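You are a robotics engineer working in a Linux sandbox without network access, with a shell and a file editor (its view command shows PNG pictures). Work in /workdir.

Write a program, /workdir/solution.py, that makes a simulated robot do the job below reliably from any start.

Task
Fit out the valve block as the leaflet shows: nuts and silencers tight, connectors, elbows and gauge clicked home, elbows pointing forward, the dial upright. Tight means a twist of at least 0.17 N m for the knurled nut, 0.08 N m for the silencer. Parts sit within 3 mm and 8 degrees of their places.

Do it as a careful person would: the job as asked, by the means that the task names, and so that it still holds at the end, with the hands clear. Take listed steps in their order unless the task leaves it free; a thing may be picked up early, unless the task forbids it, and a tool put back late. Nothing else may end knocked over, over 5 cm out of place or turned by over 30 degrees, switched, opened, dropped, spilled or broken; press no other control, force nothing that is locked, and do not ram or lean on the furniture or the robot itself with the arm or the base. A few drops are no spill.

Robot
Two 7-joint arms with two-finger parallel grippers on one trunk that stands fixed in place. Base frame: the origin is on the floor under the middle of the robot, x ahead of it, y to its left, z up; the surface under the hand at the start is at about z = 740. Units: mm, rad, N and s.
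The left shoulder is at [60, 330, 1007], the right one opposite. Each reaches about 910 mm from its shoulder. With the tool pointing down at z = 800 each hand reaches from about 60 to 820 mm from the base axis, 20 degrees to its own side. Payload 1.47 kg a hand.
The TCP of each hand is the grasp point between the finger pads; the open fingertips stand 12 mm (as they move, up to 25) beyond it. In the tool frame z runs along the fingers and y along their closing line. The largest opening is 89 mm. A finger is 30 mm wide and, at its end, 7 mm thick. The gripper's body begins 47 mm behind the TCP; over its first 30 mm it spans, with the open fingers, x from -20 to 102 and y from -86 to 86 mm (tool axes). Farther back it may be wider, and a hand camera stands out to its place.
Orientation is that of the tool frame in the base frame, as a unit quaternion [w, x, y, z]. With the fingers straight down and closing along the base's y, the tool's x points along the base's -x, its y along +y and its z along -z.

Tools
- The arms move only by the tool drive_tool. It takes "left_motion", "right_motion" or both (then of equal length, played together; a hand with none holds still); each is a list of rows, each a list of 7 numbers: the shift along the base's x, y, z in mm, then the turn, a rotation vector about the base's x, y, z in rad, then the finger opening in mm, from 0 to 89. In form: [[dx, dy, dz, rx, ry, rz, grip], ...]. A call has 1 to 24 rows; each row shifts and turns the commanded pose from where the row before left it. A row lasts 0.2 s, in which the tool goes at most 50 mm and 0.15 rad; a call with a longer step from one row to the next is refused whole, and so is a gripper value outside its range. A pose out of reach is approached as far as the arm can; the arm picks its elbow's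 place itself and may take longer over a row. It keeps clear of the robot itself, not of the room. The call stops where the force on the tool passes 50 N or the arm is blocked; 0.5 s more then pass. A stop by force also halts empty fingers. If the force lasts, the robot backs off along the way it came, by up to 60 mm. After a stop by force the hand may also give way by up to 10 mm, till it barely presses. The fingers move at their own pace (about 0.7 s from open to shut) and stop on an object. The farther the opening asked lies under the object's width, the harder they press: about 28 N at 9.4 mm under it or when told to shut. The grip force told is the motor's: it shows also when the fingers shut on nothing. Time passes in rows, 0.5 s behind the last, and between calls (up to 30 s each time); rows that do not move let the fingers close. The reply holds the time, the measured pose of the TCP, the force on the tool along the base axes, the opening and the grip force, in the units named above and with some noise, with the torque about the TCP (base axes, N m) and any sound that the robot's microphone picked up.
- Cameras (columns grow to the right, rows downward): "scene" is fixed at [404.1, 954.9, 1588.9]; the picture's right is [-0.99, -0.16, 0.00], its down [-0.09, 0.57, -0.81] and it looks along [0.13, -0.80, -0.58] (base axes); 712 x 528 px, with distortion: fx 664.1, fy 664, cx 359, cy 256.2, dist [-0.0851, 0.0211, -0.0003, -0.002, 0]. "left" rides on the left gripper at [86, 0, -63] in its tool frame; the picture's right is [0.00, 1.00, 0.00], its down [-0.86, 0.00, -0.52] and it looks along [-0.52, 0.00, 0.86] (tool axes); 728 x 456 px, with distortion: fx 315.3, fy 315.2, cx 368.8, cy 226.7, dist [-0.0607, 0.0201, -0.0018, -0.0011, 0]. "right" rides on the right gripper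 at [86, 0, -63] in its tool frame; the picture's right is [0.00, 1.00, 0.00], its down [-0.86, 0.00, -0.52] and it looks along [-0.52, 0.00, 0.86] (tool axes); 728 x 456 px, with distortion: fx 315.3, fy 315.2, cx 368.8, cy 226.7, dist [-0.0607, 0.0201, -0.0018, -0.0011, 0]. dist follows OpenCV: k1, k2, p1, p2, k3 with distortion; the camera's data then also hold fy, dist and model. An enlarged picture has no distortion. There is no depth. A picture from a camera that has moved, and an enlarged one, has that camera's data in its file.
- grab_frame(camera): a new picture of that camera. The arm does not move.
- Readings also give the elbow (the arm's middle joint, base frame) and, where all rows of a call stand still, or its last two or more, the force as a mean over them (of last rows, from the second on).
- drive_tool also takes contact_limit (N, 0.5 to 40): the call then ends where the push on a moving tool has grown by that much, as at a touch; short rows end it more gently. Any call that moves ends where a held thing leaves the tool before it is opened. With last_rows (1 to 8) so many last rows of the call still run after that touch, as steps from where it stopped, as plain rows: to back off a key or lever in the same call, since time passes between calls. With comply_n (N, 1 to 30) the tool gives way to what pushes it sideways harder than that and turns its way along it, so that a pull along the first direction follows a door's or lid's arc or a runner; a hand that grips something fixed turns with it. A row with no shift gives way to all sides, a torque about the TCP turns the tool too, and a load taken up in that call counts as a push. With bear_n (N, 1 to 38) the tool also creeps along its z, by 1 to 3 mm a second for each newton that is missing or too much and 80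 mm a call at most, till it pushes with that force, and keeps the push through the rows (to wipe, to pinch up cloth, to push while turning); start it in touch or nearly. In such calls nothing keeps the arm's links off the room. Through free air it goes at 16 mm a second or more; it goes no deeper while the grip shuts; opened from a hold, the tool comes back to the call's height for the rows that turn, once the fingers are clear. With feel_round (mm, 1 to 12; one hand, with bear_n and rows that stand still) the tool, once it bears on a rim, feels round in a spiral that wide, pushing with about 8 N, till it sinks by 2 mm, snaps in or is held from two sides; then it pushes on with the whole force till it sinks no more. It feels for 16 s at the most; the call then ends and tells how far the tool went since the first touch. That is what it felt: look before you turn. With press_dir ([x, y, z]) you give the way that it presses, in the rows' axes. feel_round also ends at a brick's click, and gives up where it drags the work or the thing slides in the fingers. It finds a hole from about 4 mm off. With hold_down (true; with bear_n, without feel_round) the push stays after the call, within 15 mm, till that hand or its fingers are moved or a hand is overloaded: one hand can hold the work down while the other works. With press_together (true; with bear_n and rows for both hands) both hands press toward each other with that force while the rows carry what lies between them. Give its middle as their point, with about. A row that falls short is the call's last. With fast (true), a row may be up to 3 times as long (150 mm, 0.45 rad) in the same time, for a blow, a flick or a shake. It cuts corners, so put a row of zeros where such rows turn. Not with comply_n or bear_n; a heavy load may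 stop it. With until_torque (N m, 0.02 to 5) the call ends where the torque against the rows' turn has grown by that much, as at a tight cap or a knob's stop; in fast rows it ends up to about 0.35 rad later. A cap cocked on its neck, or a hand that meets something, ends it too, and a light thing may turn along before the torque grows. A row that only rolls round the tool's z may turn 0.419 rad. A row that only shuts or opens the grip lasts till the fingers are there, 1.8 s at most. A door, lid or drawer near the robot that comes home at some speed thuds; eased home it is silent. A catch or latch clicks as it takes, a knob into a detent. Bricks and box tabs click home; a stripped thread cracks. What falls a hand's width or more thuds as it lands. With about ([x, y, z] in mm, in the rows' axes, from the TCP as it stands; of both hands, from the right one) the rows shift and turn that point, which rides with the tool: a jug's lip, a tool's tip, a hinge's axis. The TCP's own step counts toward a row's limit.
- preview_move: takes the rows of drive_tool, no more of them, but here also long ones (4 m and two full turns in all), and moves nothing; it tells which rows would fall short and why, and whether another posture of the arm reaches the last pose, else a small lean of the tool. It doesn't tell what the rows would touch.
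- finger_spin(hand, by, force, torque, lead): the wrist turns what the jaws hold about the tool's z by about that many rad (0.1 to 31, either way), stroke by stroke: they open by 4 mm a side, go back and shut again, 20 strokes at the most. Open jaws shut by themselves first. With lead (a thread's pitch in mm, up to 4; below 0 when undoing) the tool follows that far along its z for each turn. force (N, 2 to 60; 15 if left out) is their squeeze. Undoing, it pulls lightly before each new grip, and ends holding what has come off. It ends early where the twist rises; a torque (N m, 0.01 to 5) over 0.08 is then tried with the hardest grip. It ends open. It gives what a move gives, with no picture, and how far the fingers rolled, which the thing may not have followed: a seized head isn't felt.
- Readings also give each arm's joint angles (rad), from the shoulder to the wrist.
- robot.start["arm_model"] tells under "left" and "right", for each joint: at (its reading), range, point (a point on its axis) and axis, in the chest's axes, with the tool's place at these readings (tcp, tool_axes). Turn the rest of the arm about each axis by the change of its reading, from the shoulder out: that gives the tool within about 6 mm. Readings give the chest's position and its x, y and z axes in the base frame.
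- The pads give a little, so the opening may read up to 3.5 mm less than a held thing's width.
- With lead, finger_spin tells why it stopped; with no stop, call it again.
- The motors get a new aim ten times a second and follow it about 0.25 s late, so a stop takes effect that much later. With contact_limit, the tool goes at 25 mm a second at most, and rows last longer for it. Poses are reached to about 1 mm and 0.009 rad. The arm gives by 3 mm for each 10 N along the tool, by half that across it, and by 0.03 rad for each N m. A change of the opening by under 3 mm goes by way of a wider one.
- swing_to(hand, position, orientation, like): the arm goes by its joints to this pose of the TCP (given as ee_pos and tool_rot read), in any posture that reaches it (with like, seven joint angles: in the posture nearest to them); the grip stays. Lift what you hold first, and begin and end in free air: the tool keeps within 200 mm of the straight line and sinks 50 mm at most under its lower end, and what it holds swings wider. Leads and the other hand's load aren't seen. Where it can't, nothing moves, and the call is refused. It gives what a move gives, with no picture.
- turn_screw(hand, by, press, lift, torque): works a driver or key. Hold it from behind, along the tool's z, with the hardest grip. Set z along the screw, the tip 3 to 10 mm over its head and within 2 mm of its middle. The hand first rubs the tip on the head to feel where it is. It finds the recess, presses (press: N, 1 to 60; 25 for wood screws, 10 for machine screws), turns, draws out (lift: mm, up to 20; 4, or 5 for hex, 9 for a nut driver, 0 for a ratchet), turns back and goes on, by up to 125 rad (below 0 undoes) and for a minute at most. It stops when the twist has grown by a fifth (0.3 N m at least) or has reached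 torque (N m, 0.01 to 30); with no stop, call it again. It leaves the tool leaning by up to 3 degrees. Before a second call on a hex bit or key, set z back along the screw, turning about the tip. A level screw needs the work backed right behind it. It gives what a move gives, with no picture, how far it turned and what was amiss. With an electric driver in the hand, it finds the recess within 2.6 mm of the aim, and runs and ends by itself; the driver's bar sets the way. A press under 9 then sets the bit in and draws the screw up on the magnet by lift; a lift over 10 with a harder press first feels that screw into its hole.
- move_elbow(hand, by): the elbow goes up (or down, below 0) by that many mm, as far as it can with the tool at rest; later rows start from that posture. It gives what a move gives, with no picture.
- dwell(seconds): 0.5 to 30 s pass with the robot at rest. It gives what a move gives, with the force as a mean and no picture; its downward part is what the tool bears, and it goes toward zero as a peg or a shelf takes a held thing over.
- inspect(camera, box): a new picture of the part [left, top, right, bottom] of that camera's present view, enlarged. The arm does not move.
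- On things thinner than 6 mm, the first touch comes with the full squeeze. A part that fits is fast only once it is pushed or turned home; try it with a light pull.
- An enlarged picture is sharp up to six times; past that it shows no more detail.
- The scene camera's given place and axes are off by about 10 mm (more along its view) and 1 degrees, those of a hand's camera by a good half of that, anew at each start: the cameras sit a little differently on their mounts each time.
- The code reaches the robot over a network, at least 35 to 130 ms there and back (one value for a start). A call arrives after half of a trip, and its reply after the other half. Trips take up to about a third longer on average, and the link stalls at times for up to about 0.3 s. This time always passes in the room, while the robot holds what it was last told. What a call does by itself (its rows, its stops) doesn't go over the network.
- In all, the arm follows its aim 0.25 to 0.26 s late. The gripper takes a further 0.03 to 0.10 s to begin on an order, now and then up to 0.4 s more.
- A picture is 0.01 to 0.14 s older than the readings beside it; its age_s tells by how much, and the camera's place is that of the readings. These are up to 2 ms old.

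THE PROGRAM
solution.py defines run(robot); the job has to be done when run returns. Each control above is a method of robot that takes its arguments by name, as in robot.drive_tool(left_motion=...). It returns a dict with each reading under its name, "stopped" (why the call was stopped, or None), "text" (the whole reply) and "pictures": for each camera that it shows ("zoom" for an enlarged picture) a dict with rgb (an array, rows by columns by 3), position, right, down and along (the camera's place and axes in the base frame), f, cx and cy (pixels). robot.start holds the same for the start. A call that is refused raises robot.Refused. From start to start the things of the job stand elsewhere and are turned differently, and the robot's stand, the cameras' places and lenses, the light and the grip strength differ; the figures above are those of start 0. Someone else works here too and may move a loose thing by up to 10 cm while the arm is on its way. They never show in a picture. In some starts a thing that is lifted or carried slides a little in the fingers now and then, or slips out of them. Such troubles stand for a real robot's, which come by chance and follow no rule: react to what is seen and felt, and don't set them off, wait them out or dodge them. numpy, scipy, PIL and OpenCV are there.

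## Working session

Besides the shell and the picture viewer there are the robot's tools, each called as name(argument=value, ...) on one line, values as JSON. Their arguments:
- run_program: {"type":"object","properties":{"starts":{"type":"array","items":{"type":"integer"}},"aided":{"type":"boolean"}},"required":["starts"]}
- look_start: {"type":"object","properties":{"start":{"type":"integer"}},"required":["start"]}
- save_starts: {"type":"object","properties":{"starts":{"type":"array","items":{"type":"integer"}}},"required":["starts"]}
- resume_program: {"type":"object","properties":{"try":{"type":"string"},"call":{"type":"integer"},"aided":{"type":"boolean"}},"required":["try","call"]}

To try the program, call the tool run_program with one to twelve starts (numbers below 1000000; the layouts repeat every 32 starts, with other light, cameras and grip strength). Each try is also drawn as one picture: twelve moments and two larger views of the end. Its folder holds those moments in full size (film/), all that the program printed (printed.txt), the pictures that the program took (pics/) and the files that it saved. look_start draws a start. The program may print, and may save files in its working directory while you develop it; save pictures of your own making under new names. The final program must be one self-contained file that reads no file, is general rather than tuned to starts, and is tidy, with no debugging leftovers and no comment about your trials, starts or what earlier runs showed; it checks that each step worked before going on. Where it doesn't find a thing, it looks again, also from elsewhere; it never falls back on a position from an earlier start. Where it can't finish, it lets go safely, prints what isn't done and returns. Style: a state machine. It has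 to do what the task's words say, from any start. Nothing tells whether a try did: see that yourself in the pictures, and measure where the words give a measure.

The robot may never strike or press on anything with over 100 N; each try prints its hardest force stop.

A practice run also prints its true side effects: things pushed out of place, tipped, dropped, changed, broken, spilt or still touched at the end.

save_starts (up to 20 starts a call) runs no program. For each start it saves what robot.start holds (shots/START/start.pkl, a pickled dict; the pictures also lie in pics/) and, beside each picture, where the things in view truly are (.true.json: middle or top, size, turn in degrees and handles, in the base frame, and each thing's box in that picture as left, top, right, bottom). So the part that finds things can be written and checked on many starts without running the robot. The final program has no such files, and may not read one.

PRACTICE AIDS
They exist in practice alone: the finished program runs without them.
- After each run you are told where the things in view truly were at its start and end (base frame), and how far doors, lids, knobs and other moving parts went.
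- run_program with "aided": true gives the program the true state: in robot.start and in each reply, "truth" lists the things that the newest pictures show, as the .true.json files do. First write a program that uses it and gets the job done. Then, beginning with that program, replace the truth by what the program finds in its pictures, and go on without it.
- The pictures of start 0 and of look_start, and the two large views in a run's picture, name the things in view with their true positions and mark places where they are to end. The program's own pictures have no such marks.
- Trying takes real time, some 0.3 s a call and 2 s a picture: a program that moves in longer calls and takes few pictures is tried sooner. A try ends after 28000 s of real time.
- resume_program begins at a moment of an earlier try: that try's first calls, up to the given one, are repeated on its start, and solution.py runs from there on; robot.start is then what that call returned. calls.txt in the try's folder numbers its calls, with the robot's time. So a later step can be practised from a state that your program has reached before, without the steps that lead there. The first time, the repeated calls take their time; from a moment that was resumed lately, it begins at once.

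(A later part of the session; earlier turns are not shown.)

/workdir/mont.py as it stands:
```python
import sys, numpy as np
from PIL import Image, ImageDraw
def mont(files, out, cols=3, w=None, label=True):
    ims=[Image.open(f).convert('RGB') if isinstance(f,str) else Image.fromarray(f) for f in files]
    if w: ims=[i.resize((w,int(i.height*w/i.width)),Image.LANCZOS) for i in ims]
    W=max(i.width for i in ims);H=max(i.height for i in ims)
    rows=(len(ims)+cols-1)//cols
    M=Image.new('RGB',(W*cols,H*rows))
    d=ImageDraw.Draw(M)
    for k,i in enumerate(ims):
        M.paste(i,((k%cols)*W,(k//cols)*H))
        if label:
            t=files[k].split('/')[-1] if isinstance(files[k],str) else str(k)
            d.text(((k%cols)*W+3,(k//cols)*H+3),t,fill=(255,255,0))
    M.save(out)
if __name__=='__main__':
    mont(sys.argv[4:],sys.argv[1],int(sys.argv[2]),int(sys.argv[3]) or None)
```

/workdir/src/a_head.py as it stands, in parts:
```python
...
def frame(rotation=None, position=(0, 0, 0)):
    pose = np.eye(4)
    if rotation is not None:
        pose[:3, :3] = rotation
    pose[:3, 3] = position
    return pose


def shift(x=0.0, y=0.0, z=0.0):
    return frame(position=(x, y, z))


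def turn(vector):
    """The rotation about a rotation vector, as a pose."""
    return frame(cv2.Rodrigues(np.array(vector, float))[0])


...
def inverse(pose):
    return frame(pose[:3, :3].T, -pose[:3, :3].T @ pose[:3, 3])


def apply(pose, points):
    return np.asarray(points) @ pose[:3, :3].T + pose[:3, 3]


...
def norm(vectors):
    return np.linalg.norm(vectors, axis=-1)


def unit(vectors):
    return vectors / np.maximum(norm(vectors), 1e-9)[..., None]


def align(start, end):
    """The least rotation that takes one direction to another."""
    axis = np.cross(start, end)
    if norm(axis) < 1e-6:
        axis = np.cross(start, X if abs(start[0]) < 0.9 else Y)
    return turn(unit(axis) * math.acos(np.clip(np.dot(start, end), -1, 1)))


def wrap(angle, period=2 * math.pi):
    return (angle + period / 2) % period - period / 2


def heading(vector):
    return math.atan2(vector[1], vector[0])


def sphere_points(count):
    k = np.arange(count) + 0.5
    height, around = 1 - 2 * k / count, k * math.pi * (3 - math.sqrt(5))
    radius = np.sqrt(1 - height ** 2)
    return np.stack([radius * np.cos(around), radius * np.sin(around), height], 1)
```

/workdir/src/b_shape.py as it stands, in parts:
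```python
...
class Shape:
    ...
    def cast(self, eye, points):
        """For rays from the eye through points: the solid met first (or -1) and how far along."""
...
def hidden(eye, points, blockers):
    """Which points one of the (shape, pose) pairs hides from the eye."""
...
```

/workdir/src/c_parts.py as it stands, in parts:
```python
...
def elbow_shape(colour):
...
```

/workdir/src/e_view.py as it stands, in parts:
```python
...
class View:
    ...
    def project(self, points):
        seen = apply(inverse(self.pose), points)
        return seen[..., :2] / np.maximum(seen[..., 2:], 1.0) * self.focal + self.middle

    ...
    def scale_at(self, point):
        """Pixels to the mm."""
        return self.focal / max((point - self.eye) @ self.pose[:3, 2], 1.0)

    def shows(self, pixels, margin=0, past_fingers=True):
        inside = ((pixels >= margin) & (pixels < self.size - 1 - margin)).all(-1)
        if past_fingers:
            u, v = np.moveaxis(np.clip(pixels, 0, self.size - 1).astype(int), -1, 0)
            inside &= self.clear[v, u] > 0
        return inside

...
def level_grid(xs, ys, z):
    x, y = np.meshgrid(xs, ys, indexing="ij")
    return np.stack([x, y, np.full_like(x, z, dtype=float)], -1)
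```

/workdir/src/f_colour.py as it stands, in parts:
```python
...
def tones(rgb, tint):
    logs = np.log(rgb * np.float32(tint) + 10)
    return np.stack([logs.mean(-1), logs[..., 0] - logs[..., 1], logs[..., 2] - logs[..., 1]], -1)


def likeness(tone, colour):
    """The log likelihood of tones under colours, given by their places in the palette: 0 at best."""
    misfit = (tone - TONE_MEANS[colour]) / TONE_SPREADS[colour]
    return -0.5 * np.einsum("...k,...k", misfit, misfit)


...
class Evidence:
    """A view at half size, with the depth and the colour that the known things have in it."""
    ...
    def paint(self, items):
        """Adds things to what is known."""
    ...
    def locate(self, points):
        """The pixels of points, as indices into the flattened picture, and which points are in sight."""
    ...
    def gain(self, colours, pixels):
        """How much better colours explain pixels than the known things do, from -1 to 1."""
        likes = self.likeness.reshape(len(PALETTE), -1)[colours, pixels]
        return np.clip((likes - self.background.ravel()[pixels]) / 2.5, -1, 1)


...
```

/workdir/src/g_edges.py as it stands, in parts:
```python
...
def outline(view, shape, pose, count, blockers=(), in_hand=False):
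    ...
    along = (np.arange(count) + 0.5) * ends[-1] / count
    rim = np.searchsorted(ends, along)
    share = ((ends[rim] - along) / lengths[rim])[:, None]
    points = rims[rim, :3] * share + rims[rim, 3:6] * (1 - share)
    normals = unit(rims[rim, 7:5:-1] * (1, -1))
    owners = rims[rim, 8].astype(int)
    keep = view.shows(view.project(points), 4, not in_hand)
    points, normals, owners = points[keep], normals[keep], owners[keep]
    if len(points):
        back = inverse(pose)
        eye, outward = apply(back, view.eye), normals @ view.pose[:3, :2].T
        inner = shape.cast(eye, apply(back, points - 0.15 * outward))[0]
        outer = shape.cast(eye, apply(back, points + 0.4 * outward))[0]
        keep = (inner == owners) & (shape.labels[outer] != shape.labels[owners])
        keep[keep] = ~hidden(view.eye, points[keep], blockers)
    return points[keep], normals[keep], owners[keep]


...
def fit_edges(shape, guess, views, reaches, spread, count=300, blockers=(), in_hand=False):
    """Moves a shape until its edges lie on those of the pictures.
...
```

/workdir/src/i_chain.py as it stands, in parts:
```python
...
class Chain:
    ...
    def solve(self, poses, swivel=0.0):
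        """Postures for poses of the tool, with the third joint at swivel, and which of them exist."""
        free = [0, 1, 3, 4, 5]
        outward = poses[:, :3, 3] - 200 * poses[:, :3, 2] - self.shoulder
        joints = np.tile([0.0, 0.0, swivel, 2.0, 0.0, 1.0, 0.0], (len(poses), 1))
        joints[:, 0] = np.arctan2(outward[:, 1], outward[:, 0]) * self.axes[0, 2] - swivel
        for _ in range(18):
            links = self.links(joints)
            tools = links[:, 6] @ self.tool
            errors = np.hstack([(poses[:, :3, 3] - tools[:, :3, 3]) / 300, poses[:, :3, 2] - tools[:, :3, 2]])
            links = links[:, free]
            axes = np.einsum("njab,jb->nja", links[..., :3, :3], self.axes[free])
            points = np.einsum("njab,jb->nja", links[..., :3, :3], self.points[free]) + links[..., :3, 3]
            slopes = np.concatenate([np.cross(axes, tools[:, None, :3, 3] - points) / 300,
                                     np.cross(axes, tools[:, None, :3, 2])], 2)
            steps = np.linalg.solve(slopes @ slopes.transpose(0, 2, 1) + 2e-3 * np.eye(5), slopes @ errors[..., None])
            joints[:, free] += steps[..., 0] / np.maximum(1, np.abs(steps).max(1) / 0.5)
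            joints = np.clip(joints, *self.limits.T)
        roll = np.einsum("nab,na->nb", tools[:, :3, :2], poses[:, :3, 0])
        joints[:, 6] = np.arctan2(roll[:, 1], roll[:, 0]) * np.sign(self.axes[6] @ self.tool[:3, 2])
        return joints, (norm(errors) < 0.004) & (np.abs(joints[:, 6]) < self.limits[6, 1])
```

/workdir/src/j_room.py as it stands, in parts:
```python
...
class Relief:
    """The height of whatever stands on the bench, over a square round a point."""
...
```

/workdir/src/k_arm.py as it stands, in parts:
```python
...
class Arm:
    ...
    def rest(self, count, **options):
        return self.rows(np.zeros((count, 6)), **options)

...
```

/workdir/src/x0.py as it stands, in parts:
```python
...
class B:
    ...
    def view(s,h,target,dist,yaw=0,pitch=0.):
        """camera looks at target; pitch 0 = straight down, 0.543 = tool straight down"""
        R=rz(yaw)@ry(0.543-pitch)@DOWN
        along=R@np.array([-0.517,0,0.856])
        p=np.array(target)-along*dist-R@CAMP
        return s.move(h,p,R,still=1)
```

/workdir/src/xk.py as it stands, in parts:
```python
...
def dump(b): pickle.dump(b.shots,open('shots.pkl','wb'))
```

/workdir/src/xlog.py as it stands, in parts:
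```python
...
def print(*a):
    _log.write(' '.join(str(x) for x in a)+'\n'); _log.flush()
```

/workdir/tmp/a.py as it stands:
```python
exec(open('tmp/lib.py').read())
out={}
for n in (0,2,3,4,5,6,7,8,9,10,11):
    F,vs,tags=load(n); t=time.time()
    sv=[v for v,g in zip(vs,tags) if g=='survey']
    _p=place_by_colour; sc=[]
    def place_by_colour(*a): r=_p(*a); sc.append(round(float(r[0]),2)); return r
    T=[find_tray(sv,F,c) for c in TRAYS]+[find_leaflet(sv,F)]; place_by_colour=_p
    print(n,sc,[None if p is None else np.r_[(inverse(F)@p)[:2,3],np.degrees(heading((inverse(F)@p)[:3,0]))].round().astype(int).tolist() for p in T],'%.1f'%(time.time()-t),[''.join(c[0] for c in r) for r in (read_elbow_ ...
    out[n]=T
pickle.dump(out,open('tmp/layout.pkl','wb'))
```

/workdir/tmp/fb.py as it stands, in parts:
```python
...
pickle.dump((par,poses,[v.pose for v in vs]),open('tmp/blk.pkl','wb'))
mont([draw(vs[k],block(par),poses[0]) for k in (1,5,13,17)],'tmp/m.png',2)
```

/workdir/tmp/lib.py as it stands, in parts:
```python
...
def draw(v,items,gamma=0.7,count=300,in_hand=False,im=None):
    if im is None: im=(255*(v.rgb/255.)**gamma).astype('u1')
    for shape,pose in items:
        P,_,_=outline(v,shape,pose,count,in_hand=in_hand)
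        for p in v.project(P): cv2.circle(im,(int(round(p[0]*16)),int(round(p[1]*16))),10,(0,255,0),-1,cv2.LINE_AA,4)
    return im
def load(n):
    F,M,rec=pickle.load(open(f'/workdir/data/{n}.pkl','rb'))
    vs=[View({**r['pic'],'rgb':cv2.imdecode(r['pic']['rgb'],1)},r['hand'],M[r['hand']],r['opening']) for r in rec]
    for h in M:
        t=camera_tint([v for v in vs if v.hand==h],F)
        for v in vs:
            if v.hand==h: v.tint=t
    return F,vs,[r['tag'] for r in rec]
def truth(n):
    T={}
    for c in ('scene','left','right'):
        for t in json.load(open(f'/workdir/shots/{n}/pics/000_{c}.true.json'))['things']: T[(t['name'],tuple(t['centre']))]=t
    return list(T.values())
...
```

```bash
cd /workdir; python3 - <<'E'
s=open('src/g_edges.py').read()
old=s[s.index("    if len(points):\n        back"):s.index("    return points[keep], normals[keep], owners[keep]")]
new='''    back = inverse(pose)
    eye, outward = apply(back, view.eye), normals @ view.pose[:3, :2].T
    inner = shape.cast(eye, apply(back, points - 0.15 * outward))[0]
    outer = shape.cast(eye, apply(back, points + 0.4 * outward))[0]
    keep = (inner == owners) & (shape.labels[outer] != shape.labels[owners])
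    keep[keep] = ~hidden(view.eye, points[keep], blockers)
'''
open('src/g_edges.py','w').write(s.replace(old,new))
E
python3 tmp/a.py
```

```text
0 [0.67, 0.64, 0.91] [[-46, 262, 0], [-55, -253, 0], [148, 43, -8]] 3.3 []
2 [0.78, 0.61, 0.88] [[-45, 262, 0], [-71, -288, 11], [181, -23, 8]] 4.8 []
3 [0.67, 0.69, 0.89] [[-3, 303, 4], [-46, -262, 0], [182, -30, -5]] 2.8 ['brbr', 'brbr']
4 [0.74, 0.76, 0.91] [[-50, 263, 3], [-45, -262, 0], [169, 8, -4]] 3.2 ['brbr', 'brbr', 'brbr', 'brbr']
5 [0.7, 0.71, 0.88] [[-86, 272, 2], [-46, -262, 0], [155, -93, 3]] 3.6 ['brbr', 'brbr']
6 [0.71, 0.77, 0.93] [[-45, 262, 0], [-45, -262, 0], [177, -90, -5]] 3.6 ['brbr', 'brbr']
7 [0.76, 0.73, 0.92] [[-51, 256, 0], [-45, -262, 0], [190, -27, -4]] 3.7 ['brbr', 'brbr']
8 [0.67, 0.72, 0.93] [[-46, 258, 0], [-46, -262, 0], [175, -15, -8]] 3.9 []
9 [0.65, 0.72, 0.91] [[-34, 240, 2], [-46, -262, 0], [147, 6, -6]] 3.5 []
10 [0.7, 0.69, 0.89] [[-45, 262, 0], [-49, -247, 3], [173, -24, 5]] 3.2 ['brbr', 'brbr']
11 [0.71, 0.71, 0.91] [[-45, 262, 0], [-45, -262, 0], [188, -12, -2]] 3.7 ['brbr', 'brbr']
```

```bash
cd /workdir; cat > src/c_zkinds.py <<'E'
class Kind:
    """A kind of part: its shape, how many there are, and how it can lie still."""

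    SIDES = sphere_points(200).astype(np.float32)

    def __init__(self, name, shape, count, colours, rests, period):
        self.name, self.shape, self.count = name, shape, count
        self.colours = colours          # those by which it is noticed
        self.rests = rests              # turns that stand or lay it on a level face
        self.period = period            # the turn about z after which it looks the same, 0 if round

    @functools.cached_property
    def looks(self):
        """From each of SIDES: points spread over what shows of the part, their colours, and its area."""
        shape, steps = self.shape, np.linspace(-1, 1, 29) * self.shape.radius
        screen = level_grid(steps, steps, 0).reshape(-1, 3)
        palette = np.array([PALETTE.index(solid.colour) for solid in shape.solids])
        points, colours, areas = [], [], []
        for side in self.SIDES:
            eye, through = shape.centre + 250 * side, shape.centre + apply(align(Z, side), screen)
            solids, depths = shape.cast(eye, through)
            hits = np.flatnonzero(solids >= 0)
            areas.append(len(hits) * (steps[1] - steps[0]) ** 2)
            hits = hits[np.linspace(0, len(hits) - 1, 56).round().astype(int)]
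            points.append(eye + (through[hits] - eye) * depths[hits, None])
            colours.append(palette[solids[hits]])
        return np.float32(points), np.array(colours), np.float32(areas)


UPRIGHT, ON_BACK, UPSIDE_DOWN = (turn(k * math.pi / 2 * Y) for k in (0, 1, 2))
ON_SIDES = [turn(k * math.pi / 2 * X) for k in (1, -1)]
KINDS = {kind.name: kind for kind in (
    Kind("coil", COIL, 4, ["black"], [UPRIGHT], 2 * math.pi),
    Kind("gauge", GAUGE, 1, ["black", "white"], [UPRIGHT], 2 * math.pi),
    Kind("nut", NUT, 4, ["brass"], [UPRIGHT], 0),
    Kind("red elbow", elbow_shape("red"), 2, ["red"], ON_SIDES, 2 * math.pi),
    Kind("blue elbow", elbow_shape("blue"), 2, ["blue"], ON_SIDES, 2 * math.pi),
    Kind("silencer", SILENCER, 2, ["white"], [UPRIGHT], 0),
    Kind("connector", CONNECTOR, 4, ["grey"], [UPRIGHT], math.pi / 2))}


E
cat > src/l_find.py <<'E'
# ------------------------------------------------------------------------- finding the parts

CHANCE = np.random.default_rng(0)
ANY_TURNS = Rotation.from_quat(CHANCE.normal(size=(900, 4))).as_matrix()
LEVEL_SPREAD = (3, 3, 0.3, 0.002, 0.002, 0.15)
FREE_SPREAD = (3, 3, 3, 0.15, 0.15, 0.15)


def coverage(kind, turns, centres, evidence):
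    """For many placings of a part: the area by which it explains the views better, and the area in sight."""
    points, colours, areas = kind.looks
    turns, centres = np.float32(turns), np.float32(centres)
    gains, in_sight = np.zeros((2, len(turns)))
    for seen in evidence:
        sides = (np.einsum("nab,na->nb", turns, np.float32(seen.view.eye) - centres) @ kind.SIDES.T).argmax(1)
        pixels, shown = seen.locate((points[sides] - np.float32(kind.shape.centre)) @ turns.transpose(0, 2, 1)
                                    + centres[:, None])
        gains += areas[sides] * (seen.gain(colours[sides], pixels) * shown).mean(1)
        in_sight += areas[sides] * shown.mean(1)
    return gains, in_sight


def agreement(kind, pose, evidence):
    """How well a part at a pose explains the views, from -1 to 1. None where too little of it is in sight."""
    gains, in_sight = coverage(kind, pose[None, :3, :3], apply(pose, kind.shape.centre)[None], evidence)
    return gains[0] / in_sight[0] if in_sight[0] > 0.55 * kind.looks[2].mean() else None


def climb(kind, turns, centres, evidence, level):
    """The best poses that a random search reaches from given placings. level: they only slide and spin."""
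    free = np.array([1, 1, 0, 0, 0, 1] if level else [1] * 6)
    runners, tries = (4, 30) if level else (10, 30)
    scores = coverage(kind, turns, centres, evidence)[0]
    best = np.argsort(-scores)[:runners]
    turns, centres = turns[best], centres[best]
    for step in (3.5, 2.5, 1.6, 1.0) if level else (3.5, 3, 2.5, 2, 1.5, 1.2, 0.8):
        steps = CHANCE.normal(size=(len(turns), tries, 6)) * step * free
        steps[:, 0] = 0
        turns = Rotation.from_rotvec(steps[..., 3:].reshape(-1, 3) / 16).as_matrix() @ np.repeat(turns, tries, 0)
        centres = (centres[:, None] + steps[..., :3]).reshape(-1, 3)
        scores = coverage(kind, turns, centres, evidence)[0]
        best = scores.reshape(-1, tries).argmax(1) + np.arange(0, len(scores), tries)
        turns, centres, scores = turns[best], centres[best], scores[best]
    return [frame(turns[k], centres[k] - turns[k] @ kind.shape.centre) for k in np.argsort(-scores)]


def difference(kind, pose, other):
    """How far the part at one pose is shifted and turned from the part at another, symmetry aside."""
    apart = norm(apply(pose, kind.shape.centre) - apply(other, kind.shape.centre))
    between = inverse(other) @ pose
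    tilt = math.acos(np.clip(between[2, 2], -1, 1))
    spin = wrap(heading((align(between[:3, 2], Z) @ between)[:3, 0]), kind.period) if kind.period else 0.0
    return apart, math.hypot(tilt, spin)


@dataclass
class Find:
    pose: np.ndarray
    level: bool         # it rests on a level face
    agreement: float
    support: float

    @property
    def merit(self):
        return self.agreement + self.support + 0.08 * self.level


def sharpen(kind, pose, level, evidence, blockers):
    """A rough pose, made exact by the edges."""
    views = [seen.view for seen in evidence[:4]]
    fit = fit_edges(kind.shape, pose, views, (2, 1.3, 0.8, 0.5), LEVEL_SPREAD if level else FREE_SPREAD, 160, blockers)
    return Find(fit.pose, level, agreement(kind, fit.pose, evidence) or -1.0, fit.support)


def find_at(kind, spot, evidence, blockers):
    """The pose that suits the views best for a part over a spot on the bench, a tray or the fixture."""
    def placings(turns, reach):
        centres = spot + CHANCE.uniform(-reach, reach, (len(turns), 3)) * (1, 1, 0)
        centres[:, 2] -= ((kind.shape.corners - kind.shape.centre) @ turns[:, 2].T).min(0)
        return turns, centres

    yaws = Rotation.from_rotvec(np.arange(100)[:, None] * Z * 0.2 * math.pi / 3.3).as_matrix()
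    level = climb(kind, *placings(np.vstack([yaws @ rest[:3, :3] for rest in kind.rests]), 7), evidence, True)
    finds = [sharpen(kind, level[0], True, evidence, blockers)]
    if finds[0].support < 0.9 or finds[0].agreement < 0.5:
        chosen = []
        for pose in climb(kind, *placings(ANY_TURNS, 4), evidence, False):
            if len(chosen) < 3 and all(difference(kind, pose, other)[1] > 0.4 for other in chosen):
                chosen.append(pose)
        finds += [sharpen(kind, pose, False, evidence, blockers) for pose in chosen]
    return max(finds, key=lambda find: find.merit)


def hints(kind, evidence, ground):
    """How strongly the views show the kind's colours, unexplained, over each point of the ground."""
    above = np.float32(ground + 0.55 * kind.looks[2].min() ** 0.5 * Z)
    gains, counts = np.zeros((2, *ground.shape[:2]), np.float32)
    for seen in evidence:
        pixels, shown = seen.locate(above)
        gains += shown * np.max([seen.gain(PALETTE.index(colour), pixels) for colour in kind.colours], 0)
        counts += shown
    width = 0.22 * kind.looks[2].mean() ** 0.5 / norm(ground[1, 0, :2] - ground[0, 0, :2])
    return cv2.GaussianBlur(np.where(counts > 0, gains / np.maximum(counts, 1), -0.5), (0, 0), width)


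def best_views(evidence, point, count):
    """The views that show a point, the closest first."""
    around = np.float32(point + 12 * np.vstack([np.eye(3), -np.eye(3)[:2]]))
    shares = [seen.locate(around)[1].mean() for seen in evidence]
    order = sorted(range(len(evidence)), key=lambda k: -shares[k] ** 2 * evidence[k].view.scale_at(point)
                   * unit(evidence[k].view.eye - point)[2])
    return [evidence[k] for k in order[:count] if shares[k] > 0.5]


def find_all(kind, evidence, ground, blockers, tries):
    """The parts of a kind that the views show over some ground and that are not yet known, the best first."""
    strengths, finds = hints(kind, evidence, ground), []
    for _ in range(tries):
        cell = np.unravel_index(strengths.argmax(), strengths.shape)
        if strengths[cell] < 0.1:
            break
        centre, near = ground[cell], best_views(evidence, ground[cell] + 12 * Z, 5)
        strengths[norm(ground[..., :2] - centre[:2]) < kind.shape.radius] = -1
        if near:
            find = find_at(kind, centre, near, blockers)
            if all(difference(kind, find.pose, other.pose)[0] > 12 for other in finds):
                finds.append(find)
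                strengths[norm(ground - apply(find.pose, kind.shape.centre)) < kind.shape.radius] = -1
    return sorted(finds, key=lambda find: -find.merit)


E
cat > tmp/det.py <<'E'
exec(open('tmp/lib.py').read())
LAY=pickle.load(open('tmp/layout.pkl','rb'))
def statics(n,F):
    T=LAY[n]; return [(BENCH,F),(FIXTURE,F),(BYSTANDERS,F),(TRAYS['yellow'],T[0]),(TRAYS['navy'],T[1]),(LEAFLET,T[2])]
if __name__=='__main__':
  for n in map(int,sys.argv[1:]):
    F,vs,tags=load(n); t=time.time(); items=statics(n,F)
    ev=[Evidence(v,items) for v in vs]; t1=time.time()
    ground=apply(F,level_grid(np.arange(-272,300,3.),np.arange(-402,520,3.),0)); ground[...,2]=Relief(items,F[:3,3],620,3.,740).at(ground)
    res=[]; line=''
    TR=truth(n)
    for kind in KINDS.values():
        fs=find_all(kind,ev,ground,items,kind.count+2)
        new=[(kind.shape,f.pose) for f in fs[:kind.count]]; items+=new
        for e in ev: e.paint(new)
        res+=[(kind.name,f.pose,f.level) for f in fs[:kind.count]]
        line+='\n   %-10s'%kind.name
        for k,f in enumerate(fs):
            c=apply(f.pose,kind.shape.centre); d=min([norm(c-q['centre']) for q in TR if kind.name in q['name']] or [0])
            line+=(' ||' if k==kind.count else ' ')+'%d/%d%s%s'%(f.agreement*100,f.support*100,'' if f.level else '~%d'%np.degrees(math.acos(f.pose[2,2])),'(%.1f)'%d if d>1.5 and k<kind.count else '')
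    print(n,'%.1f %.1f'%(t1-t,time.time()-t1),line)
    pickle.dump(res,open(f'tmp/found{n}.pkl','wb'))
E
python3 tmp/det.py 3 6
```

```text
3 3.5 10.8 
   coil       77/88 33/80 55/54(1.6) 12/88 ||50/41~101
   gauge      86/11~73 ||70/23~45
   nut        66/98 54/93 42/90 35/89
   red elbow  76/83~93(8.7) 66/66~12(1.8)
   blue elbow 61/46~69(187.2) 66/41~47(91.5) ||55/43~51 59/26~60
   silencer   99/26 100/17 ||79/41~33
   connector  74/87 66/86 59/85 55/86 ||83/50~136 34/36~174
6 2.4 8.2 
   coil       53/86 58/47 52/47(19.7) 10/38(5.4)
   gauge      83/24~57 ||75/25~40 86/12~73
   nut        58/92 52/91 47/88 44/88 ||2/42~91
   red elbow  53/77 29/38(7.7)
   blue elbow 52/74 49/29~49(368.8) ||50/17~48
   silencer   100/27 100/33~119 ||89/41~76
   connector  62/87 43/80 30/77 60/29(654.3) ||11/75 14/38~87
```

```bash
cd /workdir; cat > tmp/show.py <<'E'
__name__='x'; exec(open('tmp/det.py').read())
n=int(sys.argv[1]); F,vs,tags=load(n); items=statics(n,F); res=pickle.load(open(f'tmp/found{n}.pkl','rb'))
ims=[]
for k in map(int,sys.argv[2:]):
    v=vs[k]; e=Evidence(v,items)
    ims.append(draw(v,[(KINDS[a].shape,p) for a,p,_ in res],count=120))
    g=np.stack([np.clip((np.max([e.likeness[PALETTE.index(c)] for c in cs],0)-e.background)/2.5,0,1) for cs in (('red','brass','white'),('grey','white','black'),('blue','black','white'))],-1)
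    g=g*255*(e.depth>0)[...,None]; g[(e.background<-4.4)&(g.sum(2)==0)]=(70,0,70)
    ims.append(cv2.resize(g.astype('u1'),tuple(v.size),interpolation=0))
mont(ims,'tmp/m.png',2,None)
E
python3 tmp/show.py 6 5 8 18
```

```text
(no output)
```

View /workdir/tmp/m.png

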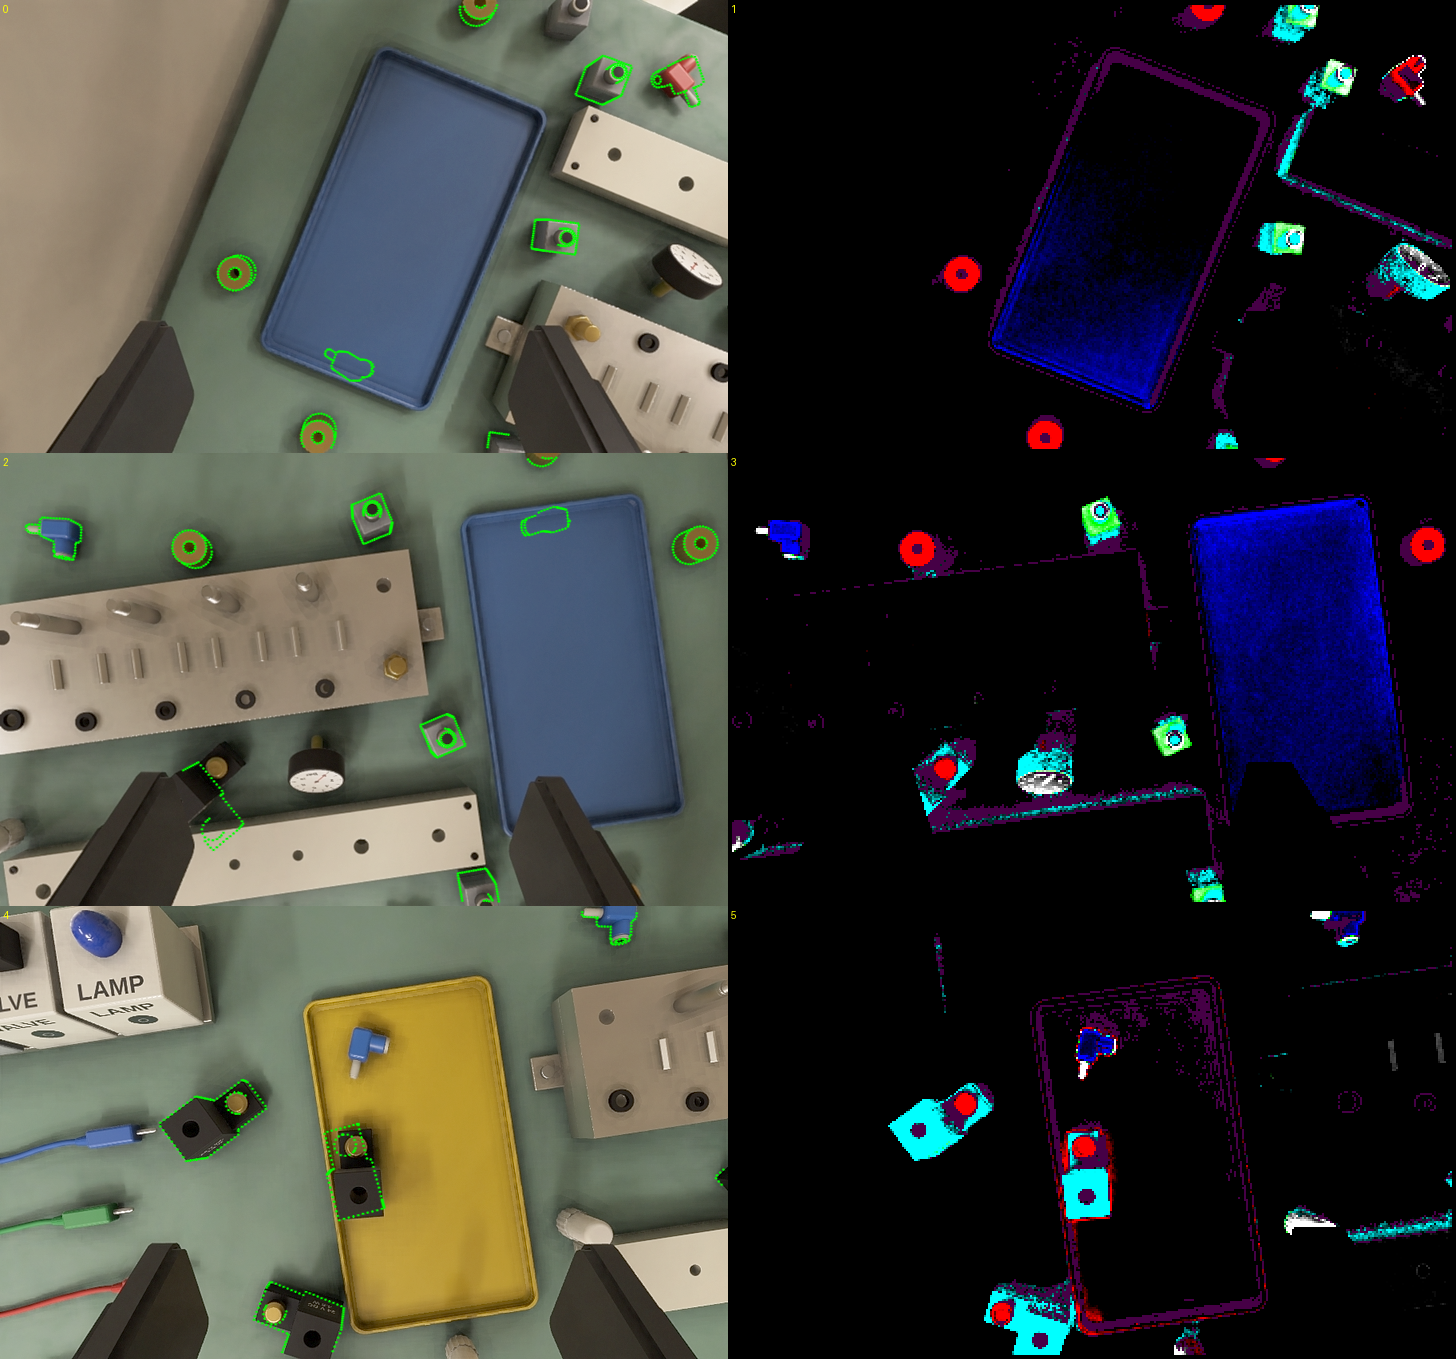

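```bash
cd /workdir; cat > tmp/stats.py <<'E'
__name__='x'; exec(open('tmp/det.py').read())
S={c:[] for c in PALETTE}
for n in (0,2,3,4,5,6,7,8,9,10,11):
    F,vs,tags=load(n); items=statics(n,F)
    if sys.argv[1]=='truth':
        res=[]
        for q in truth(n):
            k=[k for k in KINDS.values() if k.name in q['name']][0]
            if 'elbow' in k.name:
                if q['tilt']!=90: continue
                Rs=[turn(y*Z)@r for r in ON_SIDES for y in np.radians(q['yaw']+np.arange(0,360,90))]
            else: Rs=[turn(np.radians(q['yaw']+90)*Z)]
            near=sorted([v for v in vs if v.shows(v.project(np.array(q['centre'])),20)],key=lambda v:-unit(v.eye-q['centre'])[2])[:3]
            fs=[fit_edges(k.shape,shift(*q['centre'])@R@shift(*-k.shape.centre),near,(1.5,1,.6),(1,1,.5,.002,.002,.03),120,items) for R in Rs]
            f=max(fs,key=lambda f:f.support)
            if f.support>0.55: res.append((k.name,f.pose,True))
    else: res=pickle.load(open(f'tmp/found{n}.pkl','rb'))
    items+=[(KINDS[a].shape,p) for a,p,_ in res]
    for v in vs:
        e=Evidence(v,items)
        for c,name in enumerate(PALETTE):
            m=cv2.erode(np.uint8((e.colours==c)&(e.depth>0)),np.ones((2,2) if name in('pale','dark') else (3,3)))>0
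            t=e.tones[m]
            if len(t): S[name].append(t[CHANCE.random(len(t))<(0.02 if name in('bench','busy') else 0.05 if name in('yellow','navy','cream','metal') else 1)])
S={c:np.vstack(t) for c,t in S.items() if t}
pickle.dump(S,open('tmp/S.pkl','wb'))
E
cat > tmp/plot.py <<'E'
exec(open('tmp/lib.py').read())
S=pickle.load(open('tmp/S.pkl','rb')); ims=[]
for c,t in S.items():
    if c=='busy': continue
    m=np.median(t,0); print('%-7s'%c,len(t),np.percentile(t,[2,16,50,84,98],axis=0).T.round(2).tolist())
    row=[]
    for k in (1,2):
        H=np.histogram2d(-t[:,k],t[:,0],bins=(150,130),range=((-m[k]-.5,-m[k]+.5),(2.5,5.75)))[0]; H=np.log1p(H/H.max()*300); im=np.repeat((255*H/H.max()).astype('u1')[...,None],3,2)
        im[::15,::4,0]=200; im[::4,20::20,0]=200; row.append(im)
    im=cv2.resize(np.hstack(row),None,fx=1.5,fy=1.5); cv2.putText(im,'%s %.2f %.2f'%(c,m[1],m[2]),(15,14),0,0.5,(255,255,0)); ims.append(im)
mont(ims,'tmp/m.png',4,None,False)
E
time python3 tmp/stats.py truth; python3 tmp/plot.py
```

```text
bench   139703 [[3.6, 4.16, 4.49, 4.7, 4.9], [-0.24, -0.22, -0.19, -0.16, 0.0], [-0.19, -0.16, -0.14, -0.11, -0.06]]
yellow  46456 [[3.49, 4.36, 4.57, 4.72, 4.92], [0.13, 0.18, 0.2, 0.22, 0.29], [-1.42, -1.3, -1.13, -0.86, -0.58]]
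navy    41349 [[3.44, 4.05, 4.27, 4.39, 4.57], [-0.41, -0.38, -0.34, -0.28, -0.03], [0.04, 0.36, 0.41, 0.44, 0.47]]
cream   54955 [[3.95, 5.04, 5.13, 5.21, 5.3], [-0.01, 0.02, 0.03, 0.05, 0.06], [-0.21, -0.13, -0.11, -0.1, -0.07]]
metal   107703 [[4.15, 4.5, 4.67, 4.87, 5.27], [-0.07, 0.05, 0.09, 0.11, 0.12], [-0.21, -0.19, -0.16, -0.12, -0.05]]
dark    32138 [[2.67, 3.28, 3.84, 4.17, 4.69], [0.02, 0.04, 0.07, 0.14, 0.42], [-1.1, -0.28, -0.19, -0.14, -0.09]]
black   249986 [[2.4, 2.81, 3.32, 3.62, 4.0], [-0.06, 0.01, 0.05, 0.09, 0.17], [-0.35, -0.13, -0.07, -0.02, 0.02]]
brass   58304 [[3.31, 3.85, 4.23, 4.46, 5.09], [-0.02, 0.13, 0.25, 0.28, 0.3], [-0.89, -0.79, -0.73, -0.63, -0.35]]
pale    7498 [[3.79, 4.3, 4.77, 5.03, 5.22], [-0.07, 0.0, 0.03, 0.05, 0.21], [-0.24, -0.14, -0.1, -0.06, 0.04]]
red     22180 [[3.21, 3.82, 4.18, 4.42, 4.79], [0.61, 0.9, 1.12, 1.23, 1.3], [-0.23, -0.16, -0.12, -0.07, -0.02]]
blue    19114 [[3.32, 3.93, 4.34, 4.55, 4.83], [-0.64, -0.56, -0.48, -0.33, -0.18], [0.3, 0.46, 0.58, 0.63, 0.66]]
real	0m27.638s
user	0m26.746s
sys	0m0.516s
```

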